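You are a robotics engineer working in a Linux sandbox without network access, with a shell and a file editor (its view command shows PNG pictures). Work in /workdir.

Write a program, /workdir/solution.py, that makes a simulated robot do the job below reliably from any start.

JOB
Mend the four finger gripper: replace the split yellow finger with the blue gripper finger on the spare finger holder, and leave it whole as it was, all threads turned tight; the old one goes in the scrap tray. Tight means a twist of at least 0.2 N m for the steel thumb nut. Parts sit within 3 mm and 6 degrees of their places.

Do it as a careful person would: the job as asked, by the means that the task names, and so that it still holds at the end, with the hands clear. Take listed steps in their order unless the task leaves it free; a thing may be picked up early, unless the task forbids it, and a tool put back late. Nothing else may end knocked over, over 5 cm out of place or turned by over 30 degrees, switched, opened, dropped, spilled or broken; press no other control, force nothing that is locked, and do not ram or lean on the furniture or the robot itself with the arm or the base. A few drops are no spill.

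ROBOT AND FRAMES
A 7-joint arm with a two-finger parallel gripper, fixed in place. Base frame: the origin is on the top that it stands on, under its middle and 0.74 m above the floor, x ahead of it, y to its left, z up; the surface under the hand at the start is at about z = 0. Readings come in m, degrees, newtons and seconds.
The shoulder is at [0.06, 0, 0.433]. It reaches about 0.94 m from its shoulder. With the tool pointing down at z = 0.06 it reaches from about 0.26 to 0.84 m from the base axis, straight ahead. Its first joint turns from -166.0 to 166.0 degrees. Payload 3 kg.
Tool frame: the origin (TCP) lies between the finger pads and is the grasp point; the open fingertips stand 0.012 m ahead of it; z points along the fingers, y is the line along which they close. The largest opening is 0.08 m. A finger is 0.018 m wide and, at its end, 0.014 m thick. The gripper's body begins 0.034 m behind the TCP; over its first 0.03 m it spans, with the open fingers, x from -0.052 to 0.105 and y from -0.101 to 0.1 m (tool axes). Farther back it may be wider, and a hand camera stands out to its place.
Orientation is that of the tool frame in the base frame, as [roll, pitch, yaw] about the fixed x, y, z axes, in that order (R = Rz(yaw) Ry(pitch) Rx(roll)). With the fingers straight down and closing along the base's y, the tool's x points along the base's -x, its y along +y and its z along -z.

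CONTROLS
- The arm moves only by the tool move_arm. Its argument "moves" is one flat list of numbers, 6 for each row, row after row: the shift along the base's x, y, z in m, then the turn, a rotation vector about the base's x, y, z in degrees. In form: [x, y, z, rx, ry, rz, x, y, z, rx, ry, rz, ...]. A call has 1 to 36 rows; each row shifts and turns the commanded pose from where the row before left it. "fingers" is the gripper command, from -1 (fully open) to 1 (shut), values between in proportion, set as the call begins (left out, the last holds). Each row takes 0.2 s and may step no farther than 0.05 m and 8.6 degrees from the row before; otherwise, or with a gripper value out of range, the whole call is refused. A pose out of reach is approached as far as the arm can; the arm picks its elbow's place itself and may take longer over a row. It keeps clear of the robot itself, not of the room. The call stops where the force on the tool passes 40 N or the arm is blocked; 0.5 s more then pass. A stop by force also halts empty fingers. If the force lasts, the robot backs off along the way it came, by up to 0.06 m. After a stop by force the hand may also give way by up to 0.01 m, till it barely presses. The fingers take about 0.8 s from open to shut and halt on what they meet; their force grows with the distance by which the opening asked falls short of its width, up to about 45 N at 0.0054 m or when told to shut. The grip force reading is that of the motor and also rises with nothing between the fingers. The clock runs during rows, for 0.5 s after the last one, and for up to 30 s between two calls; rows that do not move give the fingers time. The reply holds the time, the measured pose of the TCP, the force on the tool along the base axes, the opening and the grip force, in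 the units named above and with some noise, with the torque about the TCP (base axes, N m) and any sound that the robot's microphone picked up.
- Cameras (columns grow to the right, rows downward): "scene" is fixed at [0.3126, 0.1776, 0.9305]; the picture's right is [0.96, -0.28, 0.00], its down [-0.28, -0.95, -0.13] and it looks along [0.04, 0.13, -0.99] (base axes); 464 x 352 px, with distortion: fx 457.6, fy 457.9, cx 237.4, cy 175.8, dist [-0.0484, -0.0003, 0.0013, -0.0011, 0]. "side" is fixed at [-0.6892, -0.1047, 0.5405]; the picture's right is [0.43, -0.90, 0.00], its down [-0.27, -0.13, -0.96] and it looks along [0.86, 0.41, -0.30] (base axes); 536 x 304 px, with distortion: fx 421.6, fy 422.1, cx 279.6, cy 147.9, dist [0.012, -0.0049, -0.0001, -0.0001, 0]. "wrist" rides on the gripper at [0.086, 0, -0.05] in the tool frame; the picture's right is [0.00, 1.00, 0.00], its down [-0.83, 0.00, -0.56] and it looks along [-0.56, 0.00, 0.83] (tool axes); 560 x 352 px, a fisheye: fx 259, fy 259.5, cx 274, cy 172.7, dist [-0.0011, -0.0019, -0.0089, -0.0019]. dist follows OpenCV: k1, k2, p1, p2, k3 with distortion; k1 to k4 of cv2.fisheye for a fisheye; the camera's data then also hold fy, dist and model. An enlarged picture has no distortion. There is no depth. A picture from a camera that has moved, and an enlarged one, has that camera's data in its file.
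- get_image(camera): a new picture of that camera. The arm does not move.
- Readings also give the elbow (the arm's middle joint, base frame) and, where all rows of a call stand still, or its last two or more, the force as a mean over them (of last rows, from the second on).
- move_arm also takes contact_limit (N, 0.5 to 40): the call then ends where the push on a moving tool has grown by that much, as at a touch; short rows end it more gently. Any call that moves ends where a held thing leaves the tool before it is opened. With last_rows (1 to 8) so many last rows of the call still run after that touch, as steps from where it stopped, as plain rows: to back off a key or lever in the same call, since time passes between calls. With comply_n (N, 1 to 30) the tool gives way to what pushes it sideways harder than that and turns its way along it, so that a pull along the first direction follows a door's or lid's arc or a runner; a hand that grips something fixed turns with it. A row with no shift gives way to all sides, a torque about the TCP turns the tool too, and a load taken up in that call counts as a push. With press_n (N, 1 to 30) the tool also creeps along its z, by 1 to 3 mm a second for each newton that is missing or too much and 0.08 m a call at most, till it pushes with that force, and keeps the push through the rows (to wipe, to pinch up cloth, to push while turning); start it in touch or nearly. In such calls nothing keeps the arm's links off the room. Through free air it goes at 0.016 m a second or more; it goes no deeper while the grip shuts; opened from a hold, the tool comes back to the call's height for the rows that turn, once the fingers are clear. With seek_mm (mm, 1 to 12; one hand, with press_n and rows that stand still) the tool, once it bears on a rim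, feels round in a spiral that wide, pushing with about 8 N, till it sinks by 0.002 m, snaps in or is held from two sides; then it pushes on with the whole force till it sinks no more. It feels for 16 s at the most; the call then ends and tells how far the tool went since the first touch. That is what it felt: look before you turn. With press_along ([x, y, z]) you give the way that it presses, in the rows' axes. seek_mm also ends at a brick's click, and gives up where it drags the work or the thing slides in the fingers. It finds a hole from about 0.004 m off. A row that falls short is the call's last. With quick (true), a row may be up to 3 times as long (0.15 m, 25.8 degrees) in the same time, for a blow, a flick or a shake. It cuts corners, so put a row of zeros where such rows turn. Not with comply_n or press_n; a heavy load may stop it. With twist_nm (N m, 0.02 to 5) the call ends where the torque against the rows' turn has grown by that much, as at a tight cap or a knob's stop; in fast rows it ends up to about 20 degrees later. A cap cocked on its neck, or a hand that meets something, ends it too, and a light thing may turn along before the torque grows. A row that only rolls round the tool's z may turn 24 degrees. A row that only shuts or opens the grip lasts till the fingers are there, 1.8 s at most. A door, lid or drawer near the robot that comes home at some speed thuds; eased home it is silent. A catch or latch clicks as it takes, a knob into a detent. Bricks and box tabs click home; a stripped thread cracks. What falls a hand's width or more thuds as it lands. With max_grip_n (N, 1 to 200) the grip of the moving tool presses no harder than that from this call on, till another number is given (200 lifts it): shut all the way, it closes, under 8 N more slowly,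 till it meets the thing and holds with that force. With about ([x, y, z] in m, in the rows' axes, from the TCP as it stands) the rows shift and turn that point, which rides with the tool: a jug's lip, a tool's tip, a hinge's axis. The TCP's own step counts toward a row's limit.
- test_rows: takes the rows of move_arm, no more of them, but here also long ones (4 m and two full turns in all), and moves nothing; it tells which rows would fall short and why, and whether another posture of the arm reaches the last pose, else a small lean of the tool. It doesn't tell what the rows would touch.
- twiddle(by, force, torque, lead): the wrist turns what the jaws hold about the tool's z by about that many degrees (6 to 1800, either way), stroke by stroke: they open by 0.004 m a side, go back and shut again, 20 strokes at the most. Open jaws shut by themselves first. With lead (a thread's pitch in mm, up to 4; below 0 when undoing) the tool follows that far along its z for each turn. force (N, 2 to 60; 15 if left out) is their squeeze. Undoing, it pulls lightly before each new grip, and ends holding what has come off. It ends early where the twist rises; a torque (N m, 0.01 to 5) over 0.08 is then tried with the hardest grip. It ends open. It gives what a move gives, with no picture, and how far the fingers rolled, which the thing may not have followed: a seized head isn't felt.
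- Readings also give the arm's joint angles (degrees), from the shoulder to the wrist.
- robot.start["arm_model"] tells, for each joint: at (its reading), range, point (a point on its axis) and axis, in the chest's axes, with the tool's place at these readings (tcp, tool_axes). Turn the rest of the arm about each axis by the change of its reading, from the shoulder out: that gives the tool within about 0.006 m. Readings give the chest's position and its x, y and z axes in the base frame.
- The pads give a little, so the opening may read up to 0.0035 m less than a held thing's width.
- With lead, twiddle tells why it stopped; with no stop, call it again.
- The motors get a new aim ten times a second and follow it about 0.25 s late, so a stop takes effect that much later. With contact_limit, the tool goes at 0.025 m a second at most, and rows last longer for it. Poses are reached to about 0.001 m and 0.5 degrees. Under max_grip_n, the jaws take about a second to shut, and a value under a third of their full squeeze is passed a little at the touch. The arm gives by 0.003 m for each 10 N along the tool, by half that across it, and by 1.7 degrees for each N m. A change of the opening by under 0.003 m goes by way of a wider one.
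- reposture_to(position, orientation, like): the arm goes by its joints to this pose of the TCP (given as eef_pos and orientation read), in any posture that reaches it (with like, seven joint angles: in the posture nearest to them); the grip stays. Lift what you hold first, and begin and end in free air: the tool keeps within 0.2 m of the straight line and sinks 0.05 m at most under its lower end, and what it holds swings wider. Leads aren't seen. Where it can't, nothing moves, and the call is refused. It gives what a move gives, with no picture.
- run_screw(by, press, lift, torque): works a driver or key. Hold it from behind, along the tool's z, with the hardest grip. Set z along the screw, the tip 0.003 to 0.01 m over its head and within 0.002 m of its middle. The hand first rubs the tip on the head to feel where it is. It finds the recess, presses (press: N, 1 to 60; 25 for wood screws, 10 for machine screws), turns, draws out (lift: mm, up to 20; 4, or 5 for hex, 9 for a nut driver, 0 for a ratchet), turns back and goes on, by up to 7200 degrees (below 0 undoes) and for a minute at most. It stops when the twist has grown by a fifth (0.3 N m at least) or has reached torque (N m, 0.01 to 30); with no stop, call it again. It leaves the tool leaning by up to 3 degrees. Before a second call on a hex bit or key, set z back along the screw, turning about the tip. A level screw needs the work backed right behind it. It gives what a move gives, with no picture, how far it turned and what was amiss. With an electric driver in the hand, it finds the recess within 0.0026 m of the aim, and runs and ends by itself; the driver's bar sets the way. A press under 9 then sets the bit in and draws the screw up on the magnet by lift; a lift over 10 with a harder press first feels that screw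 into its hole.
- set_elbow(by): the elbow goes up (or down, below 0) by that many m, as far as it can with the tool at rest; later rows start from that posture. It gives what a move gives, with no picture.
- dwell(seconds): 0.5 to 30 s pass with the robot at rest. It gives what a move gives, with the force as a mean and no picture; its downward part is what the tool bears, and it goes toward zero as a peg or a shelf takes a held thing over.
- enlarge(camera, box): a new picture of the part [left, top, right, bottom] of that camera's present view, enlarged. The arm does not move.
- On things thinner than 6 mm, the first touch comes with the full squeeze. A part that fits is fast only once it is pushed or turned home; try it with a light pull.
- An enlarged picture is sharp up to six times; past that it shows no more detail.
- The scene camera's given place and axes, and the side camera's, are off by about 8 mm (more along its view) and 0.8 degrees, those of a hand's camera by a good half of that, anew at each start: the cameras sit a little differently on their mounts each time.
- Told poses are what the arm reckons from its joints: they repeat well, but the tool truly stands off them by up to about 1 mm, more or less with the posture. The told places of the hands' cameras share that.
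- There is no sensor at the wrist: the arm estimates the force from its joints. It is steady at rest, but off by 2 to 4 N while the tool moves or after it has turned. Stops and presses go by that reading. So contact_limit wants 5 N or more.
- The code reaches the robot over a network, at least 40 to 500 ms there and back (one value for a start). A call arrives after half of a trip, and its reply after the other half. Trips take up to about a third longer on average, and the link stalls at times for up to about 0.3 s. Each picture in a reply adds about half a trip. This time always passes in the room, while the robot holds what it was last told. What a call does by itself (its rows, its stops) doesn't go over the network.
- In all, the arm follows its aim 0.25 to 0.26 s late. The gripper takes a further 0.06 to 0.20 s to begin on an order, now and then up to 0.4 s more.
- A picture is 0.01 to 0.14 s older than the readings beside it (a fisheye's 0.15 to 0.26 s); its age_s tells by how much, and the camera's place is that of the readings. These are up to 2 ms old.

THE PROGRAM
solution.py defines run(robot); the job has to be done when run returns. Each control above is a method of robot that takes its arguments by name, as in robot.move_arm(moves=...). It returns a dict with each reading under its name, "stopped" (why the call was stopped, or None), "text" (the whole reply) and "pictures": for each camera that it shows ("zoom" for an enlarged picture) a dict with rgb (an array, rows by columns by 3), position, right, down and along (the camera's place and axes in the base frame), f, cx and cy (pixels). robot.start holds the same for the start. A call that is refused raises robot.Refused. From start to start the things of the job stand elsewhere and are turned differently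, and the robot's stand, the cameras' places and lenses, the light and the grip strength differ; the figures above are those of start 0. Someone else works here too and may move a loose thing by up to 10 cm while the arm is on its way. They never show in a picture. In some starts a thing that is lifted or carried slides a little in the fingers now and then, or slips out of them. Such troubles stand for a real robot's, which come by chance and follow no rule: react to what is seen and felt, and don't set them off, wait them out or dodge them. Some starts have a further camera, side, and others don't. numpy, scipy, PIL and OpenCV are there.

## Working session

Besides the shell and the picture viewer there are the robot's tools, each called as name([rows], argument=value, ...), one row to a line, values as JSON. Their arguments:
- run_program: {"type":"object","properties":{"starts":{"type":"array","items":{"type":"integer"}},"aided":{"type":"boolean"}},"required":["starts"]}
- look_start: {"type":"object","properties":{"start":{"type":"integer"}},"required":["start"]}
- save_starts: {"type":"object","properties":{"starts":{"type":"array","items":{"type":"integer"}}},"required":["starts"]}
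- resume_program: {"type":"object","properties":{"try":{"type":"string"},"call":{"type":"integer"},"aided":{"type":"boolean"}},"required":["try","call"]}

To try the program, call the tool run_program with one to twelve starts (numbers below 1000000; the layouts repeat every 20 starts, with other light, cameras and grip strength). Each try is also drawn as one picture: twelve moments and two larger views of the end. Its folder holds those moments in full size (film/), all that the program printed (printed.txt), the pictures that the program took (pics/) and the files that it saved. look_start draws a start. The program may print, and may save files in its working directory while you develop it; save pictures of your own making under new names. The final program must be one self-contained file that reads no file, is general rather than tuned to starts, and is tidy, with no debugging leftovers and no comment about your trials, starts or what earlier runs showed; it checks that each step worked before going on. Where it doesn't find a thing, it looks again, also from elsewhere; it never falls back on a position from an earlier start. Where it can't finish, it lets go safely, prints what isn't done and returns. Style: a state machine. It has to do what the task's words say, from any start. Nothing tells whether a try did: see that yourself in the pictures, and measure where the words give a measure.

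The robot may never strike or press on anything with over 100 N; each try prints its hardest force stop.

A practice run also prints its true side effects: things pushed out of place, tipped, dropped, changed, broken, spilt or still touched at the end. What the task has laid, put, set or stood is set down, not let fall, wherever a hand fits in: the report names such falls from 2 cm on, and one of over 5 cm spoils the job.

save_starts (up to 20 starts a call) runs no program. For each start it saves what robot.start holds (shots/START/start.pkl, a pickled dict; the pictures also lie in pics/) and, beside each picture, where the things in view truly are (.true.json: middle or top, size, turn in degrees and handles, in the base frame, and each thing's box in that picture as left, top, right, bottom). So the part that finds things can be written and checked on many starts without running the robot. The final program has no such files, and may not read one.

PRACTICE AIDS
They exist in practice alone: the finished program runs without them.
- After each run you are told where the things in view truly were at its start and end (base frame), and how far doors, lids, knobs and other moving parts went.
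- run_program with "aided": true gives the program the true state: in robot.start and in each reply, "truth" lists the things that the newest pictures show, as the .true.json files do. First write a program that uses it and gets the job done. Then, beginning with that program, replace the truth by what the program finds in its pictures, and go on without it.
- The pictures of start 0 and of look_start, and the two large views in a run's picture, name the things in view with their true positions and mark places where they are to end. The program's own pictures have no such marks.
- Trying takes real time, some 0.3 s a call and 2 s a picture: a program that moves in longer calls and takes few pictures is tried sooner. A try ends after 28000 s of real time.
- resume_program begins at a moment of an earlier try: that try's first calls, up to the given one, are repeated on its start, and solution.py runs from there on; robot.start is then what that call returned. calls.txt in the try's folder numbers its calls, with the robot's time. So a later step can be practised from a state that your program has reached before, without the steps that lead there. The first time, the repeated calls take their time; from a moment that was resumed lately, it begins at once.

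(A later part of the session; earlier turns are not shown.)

```bash
cd /workdir; cat src/80_job.py
```

```text
# ---------------------------------------------------------------- the job

THREAD = 0.0075                     # length over which a nut runs on its stud
LEAD = 0.00125 * 2 * SWEEP / 360    # how far it runs in one stroke
STEP = 0.005                        # how far a part slides in its guides between two looks
NUDGES = [(0, 0), (0, 0.0008), (0, -0.0008), (0.0008, 0), (-0.0008, 0), (0, 0), *circle(0.0014, count=8), *circle(0.0023, count=12)]
GENTLE = 20.0                       # N with which the jaws meet a nut that cannot give way
TRIES = 40                          # searches for and grips on one part
TWIST = 0.45                        # N m; the reading is rough, so this is well over the 0.2 N m that are asked


class Job:
    """The state machine. Each state is a method that returns the next one."""

    def __init__(self, robot):
        self.arm = Arm(robot)
        self.pilot = Pilot(self.arm, robot.start)
        self.eyes = Eyes(self.arm, self.pilot)
        self.tray = Part("scrap tray", SCRAP_TRAY, lost=True)
        self.planner = Planner(self.pilot, self.eyes, self.tray)
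        self.parts, self.views = [], []     # the gripper's parts in the order of assembly; wide views not yet out of date
        self.scrap = self.due = self.part = self.width = self.target = None
        self.setbacks = 0
        self.shaken = self.inspected = False    # since the last inspection: something has fallen; nothing has been touched

    def run(self, state):
        while state:
            try:
                state = state()
            except Exception as trouble:
                print(f"{state.__name__}: {trouble}")
                if isinstance(trouble, Slipped):
                    self.forget_held()
                    self.shaken = True
                self.setbacks += 1
                state = None if state == self.give_up else self.recover if self.setbacks < 25 else self.give_up

    def done(self, part):
        if part.lost or part is self.pilot.held:
            return False
        if part is self.scrap:
            inside = apply(inverse(self.tray.place) @ part.place, part.shape.vertices)
            return (np.abs(inside[:, :2]) < (0.074, 0.054)).all() and inside[:, 2].min() < 0.01
        return part.seated and (part.tight or part.kind is not THUMB_NUT)

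    def to_turn_over(self, part):
        return tilt_of(part.place) > 30 and part is not self.scrap

    def blinded(self):
        """The plate, when it is held, covers the camera's view."""
        return self.pilot.held is not None and self.pilot.held.kind is RETAINER

    def forget_held(self):
        if part := self.pilot.held:
            part.place, part.lost, self.pilot.held = self.arm.tool @ self.pilot.grasp, True, None

    def landings(self, part, tool, grasp, width):
        """Cost and pose of the places where the part could go next, and the state that puts it there."""
        home = []
        if part is self.scrap:
            home = [(cost, place, self.set_down) for cost, place in self.planner.in_tray(part, tool, grasp, width)]
        elif part is self.due and not part.lost:
            home = [(cost, place, self.insert) for cost, place in self.planner.on_seat(part, tool, grasp, width)]
        yield from home
        yield from ((cost + 6 * (part is self.due), place, self.set_down) for cost, place in self.planner.on_table(part, tool, grasp, width))

    def errands(self, cost, tool, width):
        """The cheapest places to put the part from this grip. It costs more to leave that open."""
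        grasp = inverse(tool) @ self.part.place
        landings = list(islice(self.landings(self.part, tool, grasp, width), 3))
        return [(cost + extra, tool, grasp, width, place) for extra, place, *_ in landings + [(first[0] + 3, None) for first in landings[:1]]]

    def plans(self, cost, tool, grasp, width, place):
        """Choices for the pilot that begin with this grip on the part, and from which the arm can go straight on to the place."""
        part, planner = self.part, self.planner
        here, ways = [*planner.sweep(part, tool), self.over(part, part.place, grasp)], [[]]
        if place is not None:
            routes = self.pilot.routes(here[-1], self.over(part, place, grasp), (part, grasp))
            ways = [way + planner.sweep(part, place @ inverse(grasp)) for way in routes]
        return [(cost + 0.3 * rank, planner.above(tool, None, 0.05), here + way, grasp, width) for rank, way in enumerate(ways)]

    def over(self, part, place, grasp):
        """The tool's pose at which the part, so gripped, is free above the place."""
        return self.planner.above(place @ inverse(grasp), (part, grasp), self.headroom(part, place) + 0.005)

    def headroom(self, part, place):
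        """How far the part has to rise from this place to be free."""
        over_seat = apart(place, part.seat) < 0.015 and place[2, 3] > 0.05
        return max(0.015, part.seat[2, 3] + part.kind.entry + 0.012 - place[2, 3]) if over_seat else 0.015

    # States

    def survey(self):
        """Finds the gripper, the leaflet behind it and the bare table."""
        self.pilot.fixtures, self.pilot.parts, self.pilot.leaflet = [(STAND, SAME)], [], None
        base, split, view = self.eyes.find_base()
        self.views = self.eyes.map_bench(base, view)
        near, far = sorted(STUDS, key=lambda stud: np.linalg.norm(apply(base, (*stud, 0))[:2] - SHOULDER))
        self.scrap = Part("split yellow finger", YELLOW_FINGER, 0, slot_pose(split))
        spare = Part("spare blue finger", BLUE_FINGER, 0, slot_pose(split), lost=True)
        parts = [self.scrap, spare, *(Part("blue finger", BLUE_FINGER, 0, slot_pose(slot)) for slot in SLOTS if slot != split),
                 Part("retainer plate", RETAINER, 1, pose((0, 0, PLATE_Z))),
                 Part("far spacer", RED_SPACER, 2, pose((*far, SPACER_Z))), Part("near spacer", RED_SPACER, 2, pose((*near, SPACER_Z))),
                 Part("near thumb nut", THUMB_NUT, 3, pose((*near, NUT_Z)), threaded=True),
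                 Part("far thumb nut", THUMB_NUT, 3, pose((*far, NUT_Z)), threaded=True)]
        group = [(BODY, SAME)] + [(part.shape, part.seat) for part in parts if part is not spare]
        self.pilot.fixtures = [(STAND, SAME)] + [(shape, base @ place) for shape, place in group]
        self.eyes.calibrate(base, group, self.views)
        base = self.eyes.base
        for part in parts:
            part.seat = base @ part.seat
            part.place = None if part.lost else part.seat.copy()
        self.pilot.fixtures = [(STAND, SAME), (BODY, base)] + [(STUD, base @ pose((*stud, 0))) for stud in STUDS]
        self.parts, self.pilot.parts = parts, [self.tray, *parts]
        return self.choose

    def choose(self):
        """Decides what comes next: the lowest part that is not in order, or first whatever holds it down."""
        if self.pilot.missing() and not self.blinded():
            return self.search
        self.views = []
        if self.planner.kept is None:
            self.planner.keep_room_for(next(part for part in self.parts if part.kind is RETAINER))
        self.due = next((part for part in self.parts if not self.done(part)), None)
        if self.pilot.held:
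            return self.carry
        if self.shaken or self.due is None:
            return self.finish if self.inspected and not self.shaken else self.inspect
        self.inspected = False
        covered = self.due.mounted or self.due is not self.scrap
        self.part = next((part for part in self.parts[::-1] if covered and part.layer > self.due.layer and part.mounted), self.due)
        self.part.tries += 1
        return self.reach if self.part.tries < TRIES else self.give_up

    def search(self):
        """Looks for a lost part, first where it was and then all round."""
        part = self.pilot.missing()[0]
        part.tries += 1
        centre = (self.eyes.base if part.place is None else part.place)[:3, 3]
        tour, tried = [], []
        for radius, count, turn in ((0.2, 6, 0), (0.33, 8, -60)):
            tour += [(centre, turn), (centre, 60), *((apply(self.eyes.base, (*offset, 0)), turn) for offset in circle(radius, count=count))]
        for stop in [*self.views, *tour] if part.tries < TRIES else ():
            with suppress(NoWay):
                view = stop if isinstance(stop, View) else self.eyes.overview(*stop)
                for point in ([part.shape.middle(part.seat)] if part.mounted else []) + self.eyes.sightings(view, part)[:3]:
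                    if sum(np.linalg.norm(point - other) < 0.02 for other in tried) < 3:
                        tried.append(point)
                        if self.eyes.examine(part, point):
                            return self.choose
        print(f"The {part.name} is nowhere to be found.")
        return self.give_up

    def reach(self):
        """Takes the open jaws round the part, by a grip from which it can also be put where it has to go."""
        part = self.part
        if not part.mounted and not any(self.planner.grips(part, self.to_turn_over(part))):
            return self.drag
        grips = self.planner.grips(part, self.to_turn_over(part))
        *_, grasp, self.width = self.pilot.go(in_order(in_order(islice(grips, 40), self.errands), self.plans))
        self.arm.spread(self.width + SLACK)
        if not self.eyes.watch(self.arm.look()):
            return self.choose
        for _ in range(1 if part.mounted else 2):       # a loose part may be moved until the last moment
            if not self.eyes.confirm(part):
                return self.choose
            tool = self.gripping(part, grasp)
            self.arm.follow([at_height(tool, self.arm.tool[2, 3]), raised(tool, 0.032)])
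        if not self.arm.feel(tool[2, 3], 0.003):
            part.lost = True
            raise Trouble(f"the jaws met something on their way round the {part.name}")
        if part.kind is THUMB_NUT and part.mounted and part is self.due and not part.tight:
            return self.tighten
        return self.loosen if part.threaded else self.lift

    def gripping(self, part, grasp):
        """The tool's pose for the grip on the part as it is now seen, with the jaws' closing line level."""
        tool, hover = part.place @ inverse(grasp), self.arm.aim
        turn = 0 if part.round and abs(part.place[2, 2]) > 0.8 else wrap(heading(tool[:3, 1]) - heading(hover[:3, 1]))
        return pose(tool[:3, 3] - hover[:3, 3]) @ spun(hover, turn)

    def drag(self):
        """Draws a part that the jaws can't get round into the open, by bearing on it with their tips."""
        part, arm, planner = self.part, self.arm, self.planner
        part.lost = True
        *_, tool, shift, shoved = self.pilot.go((cost, planner.above(pose(shift) @ tool, None, 0.05), [pose(shift) @ tool, tool], tool, shift, shoved)
                                                for cost, tool, shift, shoved in islice(planner.drags(part, self.to_turn_over(part)), 40))
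        arm.spread(0)
        arm.follow([raised(pose(shift) @ tool, 0.04)])
        if not arm.feel(tool[2, 3] + 0.01, 0.003) or arm.move(raised(tool, 0.01), stride=0.005, contact_limit=10):
            raise Trouble(f"the jaws met something on their way to the {part.name}")
        if arm.feel(tool[2, 3] - 0.005, 0.001):
            raise Trouble(f"the {part.name} is not under the jaws")
        bearing = raised(arm.tool, -0.001)
        arm.move(bearing, pose(shift) @ bearing, stride=0.005, contact_limit=25)
        part.place = pose(arm.tool[:3, 3] - bearing[:3, 3]) @ part.place
        for other in shoved:
            other.lost = True
        arm.feel(arm.tool[2, 3] + 0.03, 0.004, limit=12)
        return self.recover

    def stroke(self, middle, way, **limits):
        """Turns the nut by one stroke, anticlockwise for way 1. True if a limit ended the stroke."""
        self.arm.move(spun(middle, -way * SWEEP), wait=1, fingers=1 - (self.width + 0.009) / 0.04)
        self.arm.move(wait=1, fingers=1.0, max_grip_n=GENTLE)
        stopped = self.arm.move(spun(middle, way * SWEEP), wait=1, max_grip_n=self.part.kind.squeeze, **limits)
        if abs(self.arm.opening - self.width) > 0.004:
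            self.part.lost = True
            raise Trouble(f"the {self.part.name} is not between the jaws")
        return stopped

    def cramped(self, middle):
        """Whether the arm's posture, which creeps from stroke to stroke, leaves too little room for another."""
        return self.pilot.ease(self.arm.joints[None], [self.arm.tool, *self.planner.sweep(self.part, middle)])[0] < 1

    def follows_pull(self):
        """Whether the gripped nut follows a light pull. If it doesn't, the hand lets up again."""
        start, z = self.arm.aim, self.arm.tool[2, 3]
        self.arm.move(raised(start, 0.0025), raised(start, 0.0025))
        if self.arm.tool[2, 3] - z > 0.0015:
            return True
        self.arm.move(start)
        return False

    def loosen(self):
        """Undoes a nut until it comes off the end of its stud."""
        nut, middle, start = self.part, self.arm.aim, self.part.place
        nut.tight, left = False, nut.seat[2, 3] + THREAD - start[2, 3]
        for rise in np.arange(1, 70) * LEAD:
            self.stroke(raised(middle, min(rise, left)), 1)
            nut.place = raised(start, min(rise, left))
            if rise > left - 0.0005 and self.follows_pull():
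                nut.threaded, nut.place = False, raised(start, self.arm.tool[2, 3] - middle[2, 3])
                return self.lift
            if self.cramped(middle):
                return self.release
        nut.lost = True
        raise Trouble(f"the {nut.name} does not come loose")

    def lift(self):
        """Grips the part and draws it straight up until it is free."""
        part, arm = self.part, self.arm
        arm.shut(part.kind.squeeze)
        if abs(arm.opening - self.width) > 0.004:
            part.lost = True
            raise Trouble(f"the {part.name} is not between the jaws")
        gripped, seated = arm.tool, part.seated
        self.pilot.held, self.pilot.grasp = part, inverse(gripped) @ part.place
        top = part.place[2, 3] + self.headroom(part, part.place)
        if part.kind is RETAINER and part.mounted:
            freed = self.slide(at_height(levelled(part.place), part.seat[2, 3]), top - part.seat[2, 3], 2 * STEP)
        else:
            freed = arm.feel(gripped[2, 3] + top - part.place[2, 3], 0.004, limit=10)
        if not freed:
            arm.feel(gripped[2, 3], 0.002)
            part.threaded = part.kind is THUMB_NUT and part.mounted
            self.forget_held()
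            raise Trouble(f"the {part.name} does not come free")
        if part.kind is RETAINER and seated:
            self.pilot.grasp = self.eyes.locate_in_hand(self.eyes.look_at_hand())
            offset = apply(gripped @ self.pilot.grasp @ inverse(part.seat), gripped[:3, 3]) - gripped[:3, 3]
            part.seat[:2, 3] += np.clip(offset[:2] / 2, -0.0007, 0.0007)
        return self.carry

    def carry(self):
        """Takes the held part over its next place, and checks that all is as expected there."""
        part, arm, grasp = self.pilot.held, self.arm, self.pilot.grasp
        *_, self.target, state = self.pilot.go((cost, self.over(part, place, grasp), self.planner.sweep(part, place @ inverse(grasp)), place, state)
                                               for cost, place, state in islice(self.landings(part, arm.tool, grasp, self.width), 60))
        if abs(arm.opening - self.width) > 0.005:
            raise Slipped(f"the {part.name} is no longer between the jaws")
        if state == self.set_down and not self.blinded():
            if not self.eyes.watch(arm.look()) or part is self.scrap and not self.eyes.confirm(self.tray):
                return self.choose
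        return state

    def set_down(self):
        """Lowers the held part until the table or the tray takes it."""
        part, arm = self.pilot.held, self.arm
        if not part.lost:
            self.pilot.grasp = self.eyes.locate_in_hand(self.eyes.look_at_hand())
        put = self.target @ inverse(self.pilot.grasp)
        hovers = part is not self.scrap and (part.shape.bottom(self.target) > 0.001 or tilt_of(self.target) > 2)
        arm.follow([at_height(put, arm.tool[2, 3]), raised(put, 0.1 if part.lost else 0.03)])
        if arm.feel(put[2, 3] + 0.004, 0.003) and arm.feel(put[2, 3] - 0.006 * (not hovers), 0.001) and not hovers:
            raise Trouble(f"nothing takes the weight of the {part.name}")
        if arm.tool[2, 3] > put[2, 3] + (0.02 if part.lost else 0.005):
            self.eyes.map.block(part.shape.middle(self.target))
            raise Trouble(f"something is in the way of the {part.name}")
        part.place, part.lost = self.target, hovers or part.lost
        return self.release

    def slide(self, line, end, step):
        """Moves the held part, kept level, up or down to the height `end` over the pose `line`. True if it gets there.

        Where the part catches, it backs off and tries again a little to the side. The plate turns in the jaws
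        before a catch can be felt, so it is looked at after each step.
        """
        part, arm, pilot = self.pilot.held, self.arm, self.pilot
        way, nudges = np.sign(step), list(NUDGES)
        height, caught_at = self.extreme(line, 1), None
        while nudges and way * (end - height) > 0:
            put = line @ inverse(pilot.grasp)
            if way < 0 and self.planner.tightness(part, put, self.width, part) is None:
                return False
            put = pose(line[:3, :2] @ nudges[0]) @ put
            shift, turn = difference(arm.aim, raised(put, height))
            if np.linalg.norm(shift) > 0.0003 or np.linalg.norm(turn) > 0.15:
                arm.move(at_height(arm.aim, put[2, 3] + height), raised(put, height), contact_limit=15)
            free = arm.feel(put[2, 3] + height + step, abs(step) / 4 + 1e-6, 6 if way < 0 else 10)
            turned = part.kind is RETAINER and self.eyes.moved_in_hand()
            if not turned and (free or way * (arm.tool[2, 3] - put[2, 3] - end) > 0):
                height += step
                if height > part.kind.entry + 0.001:
                    arm.trim()
                if caught_at is not None and way * (height - caught_at) > 0.003:
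                    line, nudges, caught_at = pose(line[:3, :2] @ nudges[0]) @ line, list(NUDGES), None
            else:
                caught_at, nudges = self.extreme(line, -way), nudges[1:]
                height = caught_at - way * 0.002
        return bool(nudges)

    def extreme(self, line, way):
        """By how much the held part's highest (way 1) or lowest point is higher than at the pose `line`."""
        now, there = (way * apply(place, self.pilot.held.shape.vertices)[:, 2] for place in (self.arm.tool @ self.pilot.grasp, line))
        return way * (now.max() - there.max())

    def insert(self):
        """Lowers the held part to its seat, or a nut to the start of its thread."""
        part, arm = self.pilot.held, self.arm
        view = self.eyes.look_at_hand(part.seat)
        self.pilot.grasp = self.eyes.locate_in_hand(view)
        line = self.target if self.blinded() else pose(self.eyes.seat_offset(view)) @ self.target
        put, rest = line @ inverse(self.pilot.grasp), THREAD * (part.kind is THUMB_NUT)
        arm.follow([at_height(put, arm.tool[2, 3]), raised(put, part.kind.entry + 0.012)])
        if not self.slide(line, rest + 0.0028, -STEP):
            raise Trouble(f"the {part.name} does not go in")
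        arm.feel(arm.tool[2, 3] - 0.006, 0.001)
        if abs(self.extreme(self.target, -1) - rest) > 0.003:
            raise Trouble(f"the {part.name} does not come to rest on its seat")
        part.place = raised(self.target, rest)
        return self.tighten if part.kind is THUMB_NUT else self.release

    def tighten(self):
        """Runs a nut down its stud, and on until it has withstood the twist three times.

        Weak jaws slip on the nut before the full twist is reached, so less is asked with each further stroke.
        """
        nut, arm = self.part, self.arm
        middle, start, left, firm = arm.aim, nut.place, nut.place[2, 3] - nut.seat[2, 3], 0
        if self.pilot.held:
            arm.move(spun(middle, -SWEEP))
        self.pilot.held = None
        for count in range(1, int(left / LEAD) + 20):
            drop, beyond = min(count * LEAD, left), count - left / LEAD
            twist = float(np.interp(beyond, (4, 12), (TWIST, 0.3)))
            firm += self.stroke(raised(middle, -drop), -1, twist_nm=twist, swing=4.3 if beyond > -2 else 8.51) and beyond > -1
            nut.threaded, nut.place = True, raised(start, -drop)
            if count == 3 and beyond < -8 and self.follows_pull():
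                nut.threaded, self.pilot.held, self.pilot.grasp = False, nut, inverse(middle) @ start
                raise Trouble(f"the {nut.name} does not take to its thread")
            if firm == 3:
                nut.place, nut.tight = nut.seat.copy(), True
                return self.release
            if count > 3 and not firm and self.cramped(middle):
                return self.release
        nut.lost = True
        raise Trouble(f"the {nut.name} does not get tight")

    def release(self):
        """Lets go, rises and looks whether the part stands as it should."""
        part, arm = self.part, self.arm
        self.pilot.held = None
        arm.spread(self.width + SLACK)
        if not arm.feel(arm.tool[2, 3] + 0.03, 0.004, limit=8):
            raise Trouble("the hand is caught")
        arm.follow([self.planner.above(arm.tool, None, 0.03)])
        if not part.lost:
            self.eyes.confirm(part)
        return self.choose

    def recover(self):
        """Backs straight out after a setback."""
        arm = self.arm
        if not self.pilot.held:
            arm.spread(max(arm.opening, (self.width or 0) + SLACK))
        arm.feel(max(arm.tool[2, 3] + 0.01, 0.21), 0.004, limit=12)
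        return self.choose if self.parts else self.survey

    def inspect(self):
        """Looks over the gripper from two sides, and into the tray."""
        views = []
        for _ in range(2):
            self.pilot.go_to_see(apply(self.eyes.base, (0, 0, 0.1)), 0.22, (10, 30), views)
            views.append(self.arm.look())
            self.eyes.watch(views[-1])
        for part in self.parts:
            if part.mounted and not part.round:
                self.eyes.confirm(part, views)
        if self.due is None and not self.scrap.lost:
            self.pilot.go_to_see(self.scrap.shape.middle(self.scrap.place), 0.26, (10, 30), thing=self.scrap)
            self.eyes.confirm(self.tray)
            self.eyes.confirm(self.scrap)
        self.shaken, self.inspected = False, True
        return self.choose

    def finish(self):
        self.arm.follow([at_height(self.arm.tool, max(self.arm.tool[2, 3], 0.28))])
        print("Done: the spare finger is in, both nuts are tight and the split finger is in the scrap tray.")

    def give_up(self):
        """Puts down what is held, clears the hand and tells what is left."""
        arm, left = self.arm, [part.name for part in self.parts if not self.done(part)]
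        print("Not done:", ", ".join(left) if left else "the last inspection" if self.parts else "the whole job")
        self.due = None
        if self.pilot.held:
            with suppress(Trouble, arm.robot.Refused):
                self.carry()
            with suppress(Trouble):
                arm.feel(0.0, 0.002)
            arm.spread(self.width + SLACK)
        arm.feel(max(arm.tool[2, 3] + 0.01, 0.28), 0.004, limit=12)


def run(robot):
    job = Job(robot)
    job.run(job.survey)
```

```bash
cd /workdir; cat src/55_arm.py src/60_pilot.py
```

```text
# ---------------------------------------------------------------- the robot

class Arm:
    """The robot's controls with its latest readings. `aim` is the pose that it was last told."""

    def __init__(self, robot):
        self.robot = robot
        self.note(robot.start)
        self.aim = self.tool
        self.wrist_picture = robot.start["pictures"]["wrist"]
        self.mount = inverse(self.tool) @ View(self.wrist_picture).frame
        self.steady = True

    def note(self, reply):
        self.tool = pose(reply["eef_pos"])
        self.tool[:3, :3] = Rotation.from_euler("xyz", reply["orientation"], degrees=True).as_matrix()
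        self.joints, self.opening = np.array(reply["joint angles"], float), reply["opening"]
        self.force, self.torque = np.array(reply["wrist_force"]), np.array(reply["ft_torque"])
        self.steady = False

    def move(self, *poses, stride=0.025, swing=8.51, wait=0, **options):
        """Goes through the poses after `wait` rows at rest. True if a limit among the options ended the move."""
        rows = [np.zeros(6)] * wait
        for step in along([self.aim, *poses], stride, swing):
            shift, turn = difference(self.aim, step)
            shift, turn = shift.round(4), turn.round(1)
            self.aim = pose(self.aim[:3, 3] + shift, turn) @ pose(-self.aim[:3, 3]) @ self.aim
            rows.append(np.r_[shift, turn])
        for first in range(0, len(rows), 36):
            reply = self.robot.move_arm(moves=np.ravel(rows[first:first + 36]).tolist(), **options)
            self.note(reply)
            if stop := reply["stopped"]:
                self.aim = self.tool
                if "left the tool" in stop:
                    raise Slipped("the part slipped out of the jaws")
                if "asked" not in stop:
                    raise Trouble(stop)
                return True
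        return False

    def follow(self, way):
        """Goes along a way through free air."""
        self.aim = self.tool
        self.move(*way, way[-1])
        shift, turn = difference(self.tool, way[-1])
        if np.linalg.norm(shift) > 0.006 or np.linalg.norm(turn) > 3:
            self.aim = self.tool
            raise Trouble("the arm fell short of its aim")

    def trim(self):
        """Takes half of the arm's present error off its next moves."""
        shift, turn = difference(self.aim, self.tool)
        self.aim = pose(self.aim[:3, 3] + shift / 2, turn / 2) @ pose(-self.aim[:3, 3]) @ self.aim

    def feel(self, z, stride, limit=6.0):
        """Goes straight up or down to height z. False if something stays in the way."""
        way = np.sign(z - self.tool[2, 3])
        for _ in range(5):
            before = self.tool[2, 3]
            if not self.move(at_height(self.aim, z), stride=stride, contact_limit=limit):
                return way * (z - self.tool[2, 3]) < 0.0014
            if abs(self.tool[2, 3] - before) < 0.001:
                break
            stride = min(stride, 0.001)
        return False

    def spread(self, opening):
        self.move(wait=1, fingers=float(np.clip(1 - opening / 0.04, -1, 1)))

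    def shut(self, squeeze):
        self.move(wait=1, fingers=1.0, max_grip_n=squeeze)
        self.move(wait=3)

    def reposture(self, goal, joints):
        orientation = Rotation.from_matrix(goal[:3, :3]).as_euler("xyz", degrees=True)
        try:
            reply = self.robot.reposture_to(position=goal[:3, 3].tolist(), orientation=orientation.tolist(), like=joints.tolist())
        except self.robot.Refused:
            return False
        self.note(reply)
        self.aim = self.tool
        if reply["stopped"]:
            raise (Slipped if "left the tool" in reply["stopped"] else Trouble)(reply["stopped"])
        return True

    def look(self, points=None, margin=0.0):
        """The wrist camera's view; if points are given, enlarged to show just them and a margin."""
        if not self.steady:
            self.note(self.robot.dwell(seconds=0.5))
            self.steady = True
        frame, screens = self.tool @ self.mount, jaws(self.tool, self.opening)
        if points is not None:
            wide = View(self.wrist_picture, frame)
            pixels = wide.project(points)
            half = max(40, int(np.ptp(pixels, axis=0).max() / 2 + margin * wide.scale(points.mean(0))))
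            if half < 150:
                middle = np.clip((pixels.min(0) + pixels.max(0)).astype(int) // 2, half, wide.size - half)
                reply = self.robot.enlarge(camera="wrist", box=np.r_[middle - half, middle + half].tolist())
                return View(reply["pictures"]["zoom"], frame, screens)
        return View(self.robot.get_image(camera="wrist")["pictures"]["wrist"], frame, screens)

    def facing(self, point, yaw, lean, distance):
        """The tool's pose at which the wrist camera faces the point from this distance."""
        tool = hand_pose((0, 0, 0), yaw, lean)
        return pose(point - apply(tool @ self.mount, (0, 0, distance))) @ tool


# ---------------------------------------------------------------- finding ways

SHOULDER = np.array([0.06, 0.0])
POST = np.array([-0.17, 0.175])
HIGH = 0.34       # the hand is above everything on the bench
LOW = 0.115       # the hand and its load are above any loose part
DROOP = 0.25      # slope by which a held part may sag in the jaws
EASE = 6.0        # degrees that a joint keeps from its limits


def arc(start, goal, spin, bulge):
    """Poses from start to goal that go round the robot, turning by a further `spin` degrees and bulging to the left."""
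    first, last = (complex(*(end[:2, 3] - SHOULDER)) for end in (start, goal))
    turn = difference(start, goal)[1]
    count = int(max(np.hypot(apart(start, goal), 2 * bulge) / 0.013, np.linalg.norm(turn + spin * UP) / 6)) + 1
    steps = []
    for share in np.arange(count + 1) / count:
        point = first * (last / first) ** np.sin(share * np.pi / 2) ** 2
        point += 1j * np.exp(1j * np.angle(last - first)) * bulge * np.sin(share * np.pi)
        step = yawed(spin * share) @ pose(turn=turn * share) @ start
        step[:2, 3] = SHOULDER + (point.real, point.imag)
        steps.append(step)
    return steps


class Pilot:
    """Knows what stands on the bench, and takes the hand from place to place clear of it."""

    def __init__(self, arm, start):
        self.arm, self.model = arm, Kinematics(start)
        self.fixtures, self.parts = [(STAND, SAME)], []
        self.leaflet = None
        self.held, self.grasp = None, None      # the part in the jaws and its pose in the tool frame

    def things(self, *but):
        known = [part for part in self.parts if (part.mounted or not part.lost) and part is not self.held and part not in but]
        return self.fixtures + [(part.shape, part.place) for part in known]

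    def missing(self):
        return [part for part in self.parts if part.lost and part is not self.held]

    def gap(self, points, *but):
        """Distance from the points to the nearest thing, up to 3 cm."""
        things = self.things(*but) + ([] if self.leaflet is None else [(LEAFLET, self.leaflet)])
        return min(shape.gap(apply(inverse(place), points)) for shape, place in things)

    def hand(self, tool, opening):
        """Points on the palm and on the jaws."""
        return apply(tool, PALM.cloud(0.007)), np.vstack([apply(place, JAW.cloud(0.004)) for _, place in jaws(tool, opening)])

    def tightness(self, tool, opening, *but):
        """From 0 to 1, how tight the room is for the hand to come straight down to this pose; None if there is none."""
        palm, tips = self.hand(tool, opening)
        least = palm[:, 2].min()
        if tips[:, 2].min() < 0.0005:
            return None
        for rise in (0, 0.015, 0.03, 0.05, 0.07, 0.09, 0.12):
            least = min(least, self.gap(palm + rise * UP, *but))
            if least < (0.0002 if self.held else 0.0015) or self.gap(tips + (rise + 0.002) * UP, *but) < 0.002:
                return None
        return max(0.0, 1 - least / 0.02) ** 2

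    def is_free(self, tool, load, *but):
        """Whether the hand may pass here with its load, a part and its pose in the tool frame."""
        points = self.hand(tool, 0.05 if load else self.arm.opening + 0.02)
        if load:
            cloud = apply(tool @ load[1], load[0].shape.cloud(0.005))
            slope = 0.8 if load[0].lost else DROOP
            points += (cloud - slope * np.linalg.norm(cloud[:, :2] - tool[:2, 3], axis=1, keepdims=True) * UP,)
            but += (load[0],)
        points = np.vstack(points)
        return points[:, 2].min() > (HIGH - 0.045 if self.leaflet is None else LOW) and self.gap(points, *but) > 0.011

    @property
    def load(self):
        return self.held and (self.held, self.grasp)

    def routes(self, start, goal, load):
        """Free ways, the lowest first: straight up or down, across or round what is between, and straight to the goal.

        After them come those on which the hand turns the long way round.
        """
        turn = difference(start, goal)[1][2]
        for spin in (0, -360 * np.sign(turn))[:1 + (abs(turn) > 60)]:
            arcs = {bulge: arc(start, goal, spin, bulge) for bulge in (0, 0.1, -0.1)[:3 if apart(start, goal) > 0.1 else 1]}
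            for z, bulge in product(np.arange(min(start[2, 3], goal[2, 3]), HIGH + 0.1, 0.012), list(arcs)):
                steps = [at_height(step, z) for step in arcs.get(bulge, ())]
                if steps and all(self.is_free(step, load) for first in (3, 1, 2, 0) for step in steps[first::4]):
                    del arcs[bulge]
                    yield [steps[0], *steps, steps[-1], goal]

    def link_room(self, joints):
        """The room that elbow, forearm and wrist have, on the scale of EASE."""
        balls = self.model.links(joints)
        gaps = [balls[..., 2] - 0.03, np.linalg.norm(balls[..., :2] - POST, axis=2) - 0.025]
        if self.leaflet is not None:
            _, y, z = np.moveaxis(apply(inverse(self.leaflet), balls), -1, 0)
            gaps += [y + 0.19, 0.84 * y + 0.54 * z]
        for shape, place in self.things():
            if shape in (FINGER, STAND):
                local = apply(inverse(place), balls)
                gaps.append(np.linalg.norm(local - np.clip(local, *shape.extent), axis=2))
        return np.minimum(400 * (np.min(gaps, (0, 2)) - LINK), 1000 * self.model.fold_room(joints))

    def ease(self, joints, poses):
        """For each posture, how well it keeps from limits, sudden swings and things while the tool follows the poses."""
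        ease = np.full(len(joints), 99.0)
        for step in along(poses, 0.02, 6.5):
            if not (ease > 0).any():
                break
            moved, reached = self.model.solve(joints, step, 3)
            ease = np.minimum.reduce([ease, self.model.margin(moved), np.where(reached, 99, -99),
                                      25 - np.abs(moved - joints).max(1), self.link_room(moved)])
            joints = moved
        return ease

    def direct_way(self, goal, onward):
        """A way to the goal, from which the arm can go on through `onward`, without a change of posture."""
        tool, joints = self.arm.tool, self.arm.joints[None]
        needed = np.clip(self.ease(joints, [tool, tool])[0] - 1, 0, EASE / 2 if self.held else EASE)
        return next((way for way in self.routes(tool, goal, self.load) if self.ease(joints, [tool, *way, *onward])[0] > needed), None)

    def can_swing(self, start, end, sag=0.0):
        """Whether arm and hand stay free as the joints go straight from start to end, also if the hand sags."""
        line = np.linspace(start, end, int(np.abs(end - start).max() / 6) + 12)
        room, tools = self.link_room(line), self.model.forward(line[1:-1])[0]
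        return room.min() > min(0, room[0] - 1) and all(self.is_free(raised(tool, -sag), self.load) for tool in tools)

    def risen(self, joints):
        """How far the hand can easily go straight up from this posture while it is among things, and the posture then."""
        tool, best = self.model.tool_at(joints), (0.0, joints)
        for rise in np.arange(0.01, min(0.055, HIGH - 0.1 - tool[2, 3]), 0.01):
            if self.ease(joints[None], [tool, raised(tool, rise)])[0] < EASE / 2:
                break
            best = rise, self.model.solve(joints[None], raised(tool, rise), 5)[0][0]
        return best

    def lifted(self, joints):
        """A posture near this one, and freely reached from it, that has the hand high up. None if there is none."""
        here = self.model.tool_at(joints)[:3, 3]
        if here[2] > HIGH - 0.02:
            return joints
        tries = np.random.default_rng(0).normal(joints, (8, 25, 8, 15, 8, 20, 1), (3000, 7))
        tries = tries[(self.model.margin(tries) > EASE) & (self.link_room(tries) > EASE)]
        early, end = (self.model.forward(joints + share * (tries - joints))[0][:, :3, 3] - here for share in (0.3, 1.0))
        order = np.argsort(8 * np.linalg.norm(early[:, :2], axis=1) + np.linalg.norm(end, axis=1) + 0.001 * np.linalg.norm(tries - joints, axis=1))
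        return next((high for high in tries[order][here[2] + end[order, 2] > HIGH - 0.015][:30] if self.can_swing(joints, high)), None)

    def postures_for(self, goal, onward):
        """Postures at the goal from which the arm can go on through `onward`, the best first."""
        postures = self.model.postures(goal)
        ease = self.ease(postures, [goal, goal, *onward])
        order = np.argsort(0.01 * np.abs(postures - self.arm.joints).max(1) + 0.05 * np.abs(postures[:, 2]) - np.minimum(ease, 18))
        return postures[order][ease[order] > EASE]

    def swing_to(self, joints):
        """Takes the joints straight to this posture, in steps too short for a detour. False if one is refused."""
        widest = np.abs(joints - self.arm.joints).max()
        steps = np.linspace(self.arm.joints, joints, int(widest / 15) + 2)[1:]
        return widest < 5 or all(self.arm.reposture(self.model.tool_at(step), step) for step in steps)

    def change_posture(self, goal, onward):
        """Goes to the goal by the joints, over two high postures, into one that suits `onward`. False if there is none."""
        arm = self.arm
        for joints in self.postures_for(goal, onward)[:20]:
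            if not self.is_free(arm.tool, self.load):
                arm.follow(next(self.routes(arm.tool, arm.tool, self.load), [arm.tool])[:1])
            (rise, start), (_, end) = self.risen(arm.joints), self.risen(joints)
            if (top := self.lifted(start)) is None:
                break
            if (over := self.lifted(end)) is not None and self.can_swing(top, over, 0.04):
                arm.follow([raised(arm.tool, rise)])
                if all(map(self.swing_to, (top, over, end))):
                    arm.follow([at_height(goal, arm.tool[2, 3]), goal])
                    return True
        return False

    def go(self, choices):
        """Goes to the first of the choices (cost, goal, onward poses, ...) that the arm can manage, and returns that choice.

        A change of posture counts as a further cost, a high one with a part in the jaws: from up there it would fall far.
        """
        def ways(cost, *rest):
            return [(cost + extra, extra, (cost, *rest)) for extra in (0.0, 5.0 if self.held else 0.6)]

        for _, reposture, choice in in_order(choices, ways):
            if reposture:
                if self.change_posture(*choice[1:3]):
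                    return choice
            elif way := self.direct_way(*choice[1:3]):
                self.arm.follow(way)
                return choice
        raise NoWay("the arm has no way to get there")

    def go_to_see(self, point, distance, leans, earlier=(), thing=None):
        """Takes the camera to where it has a clear view of the point, from another side than in the earlier views."""
        choices = []
        target = point + 0.012 * np.vstack([np.eye(3), -np.eye(3)[:2]])
        present = heading(self.arm.tool[:3, 0])
        for turn, lean in product((0, 35, -35, 70, -70, 105, -105, 140, -140, 180), leans):
            for further in np.arange(0, 0.3, 0.025):
                tool = self.arm.facing(point, present + turn, lean, distance + further)
                if self.is_free(tool, self.load):
                    view = View(self.arm.wrist_picture, tool @ self.arm.mount)
                    screens = self.things(thing) + ([(self.held.shape, tool @ self.grasp)] if self.held else [])
                    likeness = max([unit(point - view.eye) @ unit(point - other.eye) for other in earlier], default=0)
                    cost = 2 * view.hidden(target, screens, 0).mean() + 8 * max(0, likeness - 0.8) + abs(turn) / 200 + 5 * further
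                    choices.append((cost, tool, [raised(tool, 0.05)]))
                    break
        self.go(sorted(choices, key=HEAD))
```

```bash
cd /workdir; cat src/70_plans.py src/50_parts.py src/20_kin.py
```

```text
# ---------------------------------------------------------------- choosing grips and places

SLACK = 0.014     # by how much the jaws open wider than a part
SWEEP = 34.0      # degrees that the hand turns a nut to either side


def tip_depth(lean):
    """How far the jaws reach below the grasp point."""
    return 0.012 * np.cos(np.radians(lean)) + 0.009 * abs(np.sin(np.radians(lean)))


class Planner:
    """Lists ways to grip a part and to put it down, each with a cost, the cheapest first."""

    def __init__(self, pilot, eyes, tray):
        self.pilot, self.eyes, self.tray = pilot, eyes, tray
        self.kept = None        # place on the table that is kept free for the plate

    def keep_room_for(self, plate):
        for _, tool, width in self.grips(plate, False):
            grasp = inverse(tool) @ plate.place
            for _, place in islice(self.on_table(plate, tool, grasp, width), 20):
                put = place @ inverse(grasp)
                if len(self.pilot.postures_for(raised(put, 0.12), [put])):
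                    self.kept = place
                    return

    def inward(self, part):
        """The hand's yaw at a stud: with the camera over the gripper, the palm leans clear of its fingers."""
        return heading(self.eyes.base[:3, 3] - part.seat[:3, 3])

    def above(self, tool, load, least):
        """The pose over `tool`, at least `least` higher, at which hand and load are above all loose parts."""
        lowest = min(points[:, 2].min() for points in self.pilot.hand(tool, 0))
        if load:
            sag = DROOP * apart(tool, tool @ load[1]) * 1.5
            least, lowest = least + sag, min(lowest, load[0].shape.bottom(tool @ load[1]) - sag)
        return raised(tool, max(least, LOW + 0.004 - lowest))

    def sweep(self, part, tool):
        """The poses that the hand goes through if it turns the part here."""
        at_stud = part.kind is THUMB_NUT and apart(tool, part.seat) < 0.015
        return [tool, spun(tool, SWEEP), spun(tool, -SWEEP), tool] if at_stud else [tool]

    def tightness(self, part, tool, width, *but):
        """The tightest of the hand's poses when it works on the part here; None if there is no room."""
        if part is self.pilot.held:
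            tool = raised(tool, 0.003)      # if it has slid in the jaws, they may touch down just before it does
        tight = self.pilot.tightness(tool, width + SLACK, *but)
        for step in along(self.sweep(part, tool)[:3], 1, 5) if tight is not None else ():
            if self.pilot.gap(self.pilot.hand(step, 0)[0], *but) < 0.0035:
                return None
        return tight

    def grips(self, part, to_turn_over):
        """Cost, tool pose and width of each free grip on the part."""
        place, options = part.place, []
        cloud = apply(place, part.shape.cloud(0.005))
        usual = self.inward(part) if part.round else heading(SHOULDER - place[:2, 3])
        for point, closing, width, cost in part.kind.holds:
            centre = apply(place, point)
            bottom = cloud[np.linalg.norm(cloud[:, :2] - centre[:2], axis=1) < 0.02, 2].min()
            if closing is None and abs(place[2, 2]) > 0.8:
                yaws = usual + np.arange(0, 360, 180 if part.mounted else 7.5)
            else:
                line = unit(np.cross(place[:3, 2], UP)) if closing is None else place[:3, :3] @ closing
                yaws = heading(line) + np.array((90, -90) if abs(line[2]) < 0.4 else ())
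            leans = (-26, -15, 35, 46, 0, 18) if to_turn_over else part.kind.lean + np.arange(-50, 41, 5)
            for (column, yaw), (row, lean) in product(enumerate(yaws), enumerate(leans)):
                tool = hand_pose((*centre[:2], max(centre[2] + part.kind.rise * (not to_turn_over), bottom + 0.0012 + tip_depth(lean))), yaw, lean)
                awkward = abs(wrap(yaw - usual)) / 120 + 4 * (len(yaws) > 2 and column % 4 > 0)
                if not to_turn_over:
                    behind = (part.shape.middle(place) - centre)[:2] @ tool[:2, 0] < -0.03
                    awkward += abs(abs(lean) - part.kind.lean) / 10 + 1.5 * (lean < 0) + 2 * behind + 4 * (row % 2)
                options.append((cost + awkward, tool, width))

        def if_free(cost, tool, width):
            tight = self.tightness(part, tool, width, part if to_turn_over else None)
            if tight is not None and len(self.pilot.postures_for(self.above(tool, None, 0.05), self.sweep(part, tool))):
                yield cost + tight, tool, width

        return in_order(sorted(options, key=HEAD), if_free)

    def drags(self, part, to_turn_over):
        """Ways to draw the part, under the tips of the shut jaws, to where it can be gripped: cost, tool pose, shift, parts shoved."""
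        pilot, options = self.pilot, []
        cloud = apply(raised(part.place, 0.002 - min(0, part.shape.bottom(part.place))), part.shape.cloud(0.005))
        low = [other for other in pilot.parts if not other.lost and apply(other.place, other.shape.vertices)[:, 2].max() < 0.02]
        for length, way in product(np.arange(0.03, 0.16, 0.02), level(circle(1.0, count=24), 0)):
            shift = length * way
            swept = np.vstack([cloud + share * shift for share in np.linspace(0, 1, 15)])
            shoved = [other for other in low if other.gap(swept) < min(0, other.gap(cloud)) - 0.0005]
            room = self.eyes.map.room(np.vstack([each.shape.middle(each.place) for each in (part, *shoved)]) + shift)
            if room.min() > 0.02 and pilot.gap(swept, *low) > min(0, pilot.gap(cloud, *low)) - 0.001:
                options.append((30 * length + 3 * len(shoved), shift, shoved))
        for cost, shift, shoved in sorted(options, key=HEAD):
            then = Planner(copy.copy(pilot), self.eyes, self.tray)
            then.pilot.parts = [other.moved(shift) if other in shoved else other for other in pilot.parts]
            if all(any(then.grips(part.moved(shift - short * unit(shift)), to_turn_over)) for short in (0.01, 0)):
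                yield from ((cost, tool, shift, shoved) for tool in islice(self.touches(part, shift), 6))

    def touches(self, part, shift):
        """Tool poses at which the shut jaws bear on the part's top, with room for the hand all along the shift."""
        cloud, options = apply(part.place, part.shape.cloud(0.002)), []
        for middle in apply(part.place, np.unique([(round(x, 2), y, z) for (x, y, z), *_ in part.kind.holds], axis=0)):
            near = cloud[np.linalg.norm(cloud[:, :2] - middle[:2], axis=1) < 0.011]
            top = near[near[:, 2] > near[:, 2].max() - 0.001].mean(0)
            pushed = (part.shape.middle(part.place) - top) @ unit(shift)
            for yaw, lean in product(range(0, 360, 15), (0, 20, -20, 35, -35, 50, -50, 60)):
                tool = hand_pose(top, yaw, lean) @ pose((0.009 * np.sign(lean), 0, -0.012))
                options.append((abs(lean) / 30 + abs(wrap(yaw - heading(SHOULDER - top[:2]))) / 120 + 40 * max(0, pushed), tool))
        for _, tool in sorted(options, key=HEAD):
            hands = (np.vstack(self.pilot.hand(pose(share * shift + rise * UP) @ tool, 0)) for share in np.linspace(0, 1, 7) for rise in (-0.002, 0.01))
            if all(hand[:, 2].min() > 0.001 and self.pilot.gap(hand) > 0.002 for hand in hands):
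                if self.pilot.tightness(pose(shift) @ tool, 0) is not None:
                    yield tool

    def with_room(self, part, grasp, width, options, gap=0.0, weight=1.0):
        """Those of the options (cost, place) at which the part keeps `gap` from other things and the hand has room."""
        def if_free(cost, place):
            if not gap or self.pilot.gap(apply(raised(place, 0.005), part.shape.cloud(0.005)), part) >= gap:
                if (tight := self.tightness(part, place @ inverse(grasp), width, part)) is not None:
                    yield cost + weight * tight, place

        return in_order(sorted(options, key=HEAD), if_free)

    def on_seat(self, part, tool, grasp, width):
        if tilt_of(tool @ grasp) > 30:
            return []
        options = [(0.0, part.seat)]
        if part.round:
            turn = self.inward(part) - heading((part.seat @ inverse(grasp))[:3, 0])
            options = [(extra / 180, spun(part.seat, turn + extra)) for extra in (0, 180)]
        return self.with_room(part, grasp, width, options)

    def in_tray(self, part, tool, grasp, width):
        options, held = [], tool @ grasp
        for spin in range(-180, 180, 30):
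            place = spun(levelled(held) if tilt_of(held) < 30 else held, spin)
            place = pose(self.tray.place[:3, 3] - part.shape.middle(place)) @ place
            options.append((abs(spin) / 90, raised(place, TRAY_FLOOR - part.shape.bottom(place))))
        return self.with_room(part, grasp, width, options, 0.004)

    def on_table(self, part, tool, grasp, width):
        """Places on the bare table near by. A part that lies wrongly comes to rest one quarter turn nearer to upright.

        If this grip doesn't allow for that, it is moved as it lies, to where there is room for a better one.
        """
        held = tool @ grasp
        turned = self.turned_over(part, tool, grasp, width) if tilt_of(held) > 30 else None
        rest = held if tilt_of(held) > 30 else levelled(held)
        rest = raised(rest, -part.shape.bottom(rest)) if turned is None else turned
        steps = np.arange(-0.4, 0.41, 0.02)
        spots = apply(self.eyes.base, [(x, y, 0) for x in steps for y in steps]) * (1, 1, 0)
        costs = 7 * np.linalg.norm(spots[:, :2] - held[:2, 3], axis=1)
        costs += 12 * np.maximum(0, 0.12 - np.linalg.norm(spots - self.tray.place[:3, 3], axis=1))
        if turned is None and tilt_of(held) > 30:
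            costs += 6 + 100 * np.maximum(0, 0.06 - np.linalg.norm(spots[:, :2] - part.place[:2, 3], axis=1))
        if part.shape is FINGER:
            costs += 30 * np.maximum(0, 0.18 - np.linalg.norm(spots - self.eyes.base[:3, 3], axis=1))
        if part.kind is not RETAINER:
            costs += 8 * np.maximum(0, apply(inverse(self.pilot.leaflet), spots)[:, 1] - 0.12)      # away from the table's edge
            if self.kept is not None:
                beside = (np.abs(apply(inverse(self.kept), spots)[:, :2]) - (0.102, 0.045)).max(1)
                costs += np.interp(beside, (0.035, 0.04, 0.1), (5, 1, 0))
        options = []
        for spin in (0, 30, -30, 60, -60, 90, -90):
            place = pose((*-rest[:2, 3], 0)) @ spun(rest, spin)
            room = self.eyes.map.room(apply(place, part.shape.vertices[::3]) + spots[:, None]).min(1)
            reach = np.linalg.norm(spots[:, :2] + (place @ inverse(grasp))[:2, 3] - SHOULDER, axis=1)
            total = costs + abs(spin) / 90 + 30 * np.maximum(0, 0.05 - room) + 15 * np.maximum(0, np.abs(reach - 0.5) - 0.12)
            options += [(total[i], pose(spots[i]) @ place) for i in np.flatnonzero((room > 0.012) & (np.abs(reach - 0.52) < 0.24))]
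        return self.with_room(part, grasp, width, options, 0.02 if part.kind is RETAINER else 0.029, weight=6.0)

    def turned_over(self, part, tool, grasp, width):
        """The pose just over the table from which the part, let go, settles a quarter turn nearer to upright."""
        wanted = 90 if tilt_of(tool @ grasp) > 135 else 0
        lean = np.degrees(np.arctan2(tool[2, 0], -tool[2, 2]))
        options = []
        for new_lean in range(-60, 81, 2):
            turned = tool @ pose(turn=(0, new_lean - lean, 0))
            short = abs(tilt_of(turned @ grasp) - wanted)
            palm, tips = self.pilot.hand(turned, width + SLACK)
            bottom = part.shape.bottom(turned @ grasp)
            floor = min(bottom, palm[:, 2].min() - 0.0035, tips[:, 2].min() - 0.001)
            if short < (3 if part.shape is FINGER else 20 if wanted == 0 else 14) and bottom - floor < 0.007:
                options.append((short + 1500 * (bottom - floor), raised(turned @ grasp, -floor)))
        return min(options, key=HEAD, default=(0, None))[1]


# ---------------------------------------------------------------- the parts

@dataclass(frozen=True, eq=False)
class Kind:
    shape: Shape
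    colour: str
    rests: tuple            # ways in which it can lie, each with the turn about the vertical after which it looks the same
    holds: tuple = ()       # where to grip it: point, closing direction (None if round), width, cost
    entry: float = 0.0      # height over its seat at which it has to find its way in
    lean: float = 17.0      # of the hand that carries it
    rise: float = 0.0       # of the grasp point over the hold, for a grip with the jaws' tips
    squeeze: float = 30.0


ON_SIDE, OVERTURNED = pose(turn=(0, 90, 0)), pose(turn=(0, 180, 0))
FINGER_RESTS = ((SAME, 360), *((pose(turn=(0, 94, 0)) @ yawed(roll), 360) for roll in (0, 90, 180, 270)))
FINGER_HOLDS = (((-0.001, 0, 0.079), (1, 0, 0), 0.015, 0.0), ((-0.002, 0, 0.079), (0, 1, 0), 0.018, 1.0),
                *(((0, 0, z), closing, width, 3.0) for z in (0.05, 0.025) for closing, width in (((1, 0, 0), 0.0165), ((0, 1, 0), 0.02))))
PLATE_HOLDS = tuple(((side * x, 0, 0), (0, 1, 0), 0.034, cost) for x, cost in ((0.064, 0.0), (0.088, 4.0)) for side in (-1, 1))
BLUE_FINGER = Kind(FINGER, "blue", FINGER_RESTS, FINGER_HOLDS, 0.006, lean=10.0)
YELLOW_FINGER = Kind(FINGER, "yellow", FINGER_RESTS, FINGER_HOLDS, 0.006, lean=10.0)
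RETAINER = Kind(PLATE, "plain", ((SAME, 180),), PLATE_HOLDS, 0.092, lean=7.0, squeeze=200.0)
RED_SPACER = Kind(SPACER, "red", ((SAME, 0), (ON_SIDE, 180)), (((0, 0, 0), None, 0.02, 0.0),), 0.023, lean=17.0, rise=0.0095)
THUMB_NUT = Kind(NUT, "plain", ((SAME, 0), (ON_SIDE, 360), (OVERTURNED, 0)), (((0, 0, 0.002), None, 0.0256, 0.0),), 0.013,
                 lean=14.0, rise=0.008, squeeze=200.0)
SCRAP_TRAY = Kind(TRAY, "red", ((SAME, 180),))


@dataclass(eq=False)
class Part:
    name: str
    kind: Kind
    layer: int = 0              # parts of a higher layer hold those of a lower one down
    seat: np.ndarray = None     # its place on the gripper
    place: np.ndarray = None    # where it was last known to be
    lost: bool = False          # it is not there any more, or, if held, it sits in the jaws in an unknown way
    threaded: bool = False
    tight: bool = False
    tries: int = 0

    @property
    def shape(self):
        return self.kind.shape

    @property
    def round(self):
        return self.kind.rests[0][1] == 0

    @property
    def mounted(self):
        """On the gripper, at its seat or on the way to it."""
        if self.place is None or self.seat is None:
            return False
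        return apart(self.place, self.seat) < 0.015 and self.place[2, 3] > self.seat[2, 3] - 0.005 and tilt_of(self.place) < 35

    @property
    def seated(self):
        shift, turn = difference(self.seat, self.place)
        return np.abs(shift).max() < 0.0025 and tilt_of(self.place) < 5 and (self.round or abs(turn[2]) < 5)

    def gap(self, points):
        return self.shape.gap(apply(inverse(self.place), points))

    def moved(self, shift):
        return replace(self, place=pose(shift) @ self.place)


# ---------------------------------------------------------------- arm model

LINK = 0.06


class Kinematics:
    """The arm's joints, for many postures at once."""

    def __init__(self, start):
        model, chest = start["arm_model"], np.array(start["chest position"])
        self.rest = np.array(model["at"])
        self.low, self.high = np.array(model["range"], float).T
        self.low[3] = max(self.low[3], 42)      # a straighter elbow leaves no reach in hand
        self.points = np.array(model["point"]) + chest
        self.axes = unit(np.array(model["axis"]))
        self.cross = np.array([np.cross(np.eye(3), axis) for axis in self.axes])
        self.tool = pose(np.array(model["tcp"]) + chest)
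        self.tool[:3, :3] = Rotation.from_matrix(np.array(model["tool_axes"]).T).as_matrix()

    def forward(self, joints):
        """Tool poses, points on the joint axes, and the axes."""
        angles = np.radians(joints - self.rest)[:, :, None, None]
        turns = np.eye(3) + np.sin(angles) * self.cross + (1 - np.cos(angles)) * (self.cross @ self.cross)
        frame = np.tile(np.eye(4), (len(joints), 1, 1))
        points, axes = [], []
        for i, point in enumerate(self.points):
            points.append(frame[:, :3, :3] @ point + frame[:, :3, 3])
            axes.append(frame[:, :3, :3] @ self.axes[i])
            frame[:, :3, :3] = frame[:, :3, :3] @ turns[:, i]
            frame[:, :3, 3] = points[-1] - frame[:, :3, :3] @ point
        return frame @ self.tool, np.stack(points, 1), np.stack(axes, 1)

    def links(self, joints):
        """Middles of balls, LINK in radius, that cover elbow, forearm and wrist."""
        _, points, axes = self.forward(joints)
        elbow, wrist, flange = points[:, 3], points[:, 4], points[:, 6]
        bulge = wrist + 0.075 * axes[:, 5]
        return np.stack([points[:, 2], elbow + 0.06 * axes[:, 3], elbow - 0.06 * axes[:, 3], wrist, bulge, bulge - 0.1 * axes[:, 4],
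                         wrist - 0.2 * axes[:, 4] + 0.03 * axes[:, 5], flange - 0.11 * axes[:, 6]], 1)

    def fold_room(self, joints):
        """Room between the wrist's bulge and the shoulder's housing when the arm is folded."""
        _, points, axes = self.forward(joints)
        return np.linalg.norm(points[:, 4] + 0.075 * axes[:, 5] - points[:, 1] - 0.08 * axes[:, 1], axis=1) - 0.143

    def tool_at(self, joints):
        return self.forward(joints[None])[0][0]

    def solve(self, joints, goal, rounds):
        """Go to `goal` by the least joint motion, as the robot does. Also tells which postures got there."""
        for _ in range(rounds):
            tool, points, axes = self.forward(joints)
            turn = Rotation.from_matrix(goal[:3, :3] @ tool[:, :3, :3].transpose(0, 2, 1)).as_rotvec()
            error = np.hstack([goal[:3, 3] - tool[:, :3, 3], turn])
            columns = np.concatenate([np.cross(axes, tool[:, None, :3, 3] - points), axes], 2)
            gram = columns.transpose(0, 2, 1) @ columns + 1e-5 * np.eye(6)
            step = (columns @ np.linalg.solve(gram, error[:, :, None]))[:, :, 0]
            joints = joints + np.degrees(step * np.minimum(1, 0.4 / (np.abs(step).max(1, keepdims=True) + 1e-9)))
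        return joints, np.abs(error).max(1) < 0.004

    def postures(self, goal):
        """A spread of all postures that reach `goal`."""
        random, middle = np.random.default_rng(0), (self.low + self.high) / 2
        joints = random.uniform(self.low, self.high, (250, 7))
        for rounds, copies, slack in ((25, 4, 40), (8, 4, 15), (8, 0, 0)):
            joints, reached = self.solve(joints, goal, rounds)
            joints = wrap(joints - middle) + middle
            joints = joints[reached & (self.margin(joints) > -slack)]
            joints = joints[np.unique(np.round(joints / (10 + slack)), axis=0, return_index=True)[1]]
            joints = np.vstack([joints, *(random.normal(joints, slack) for _ in range(copies))])
        return joints

    def margin(self, joints):
        return np.minimum(joints - self.low, self.high - joints).min(1)
```

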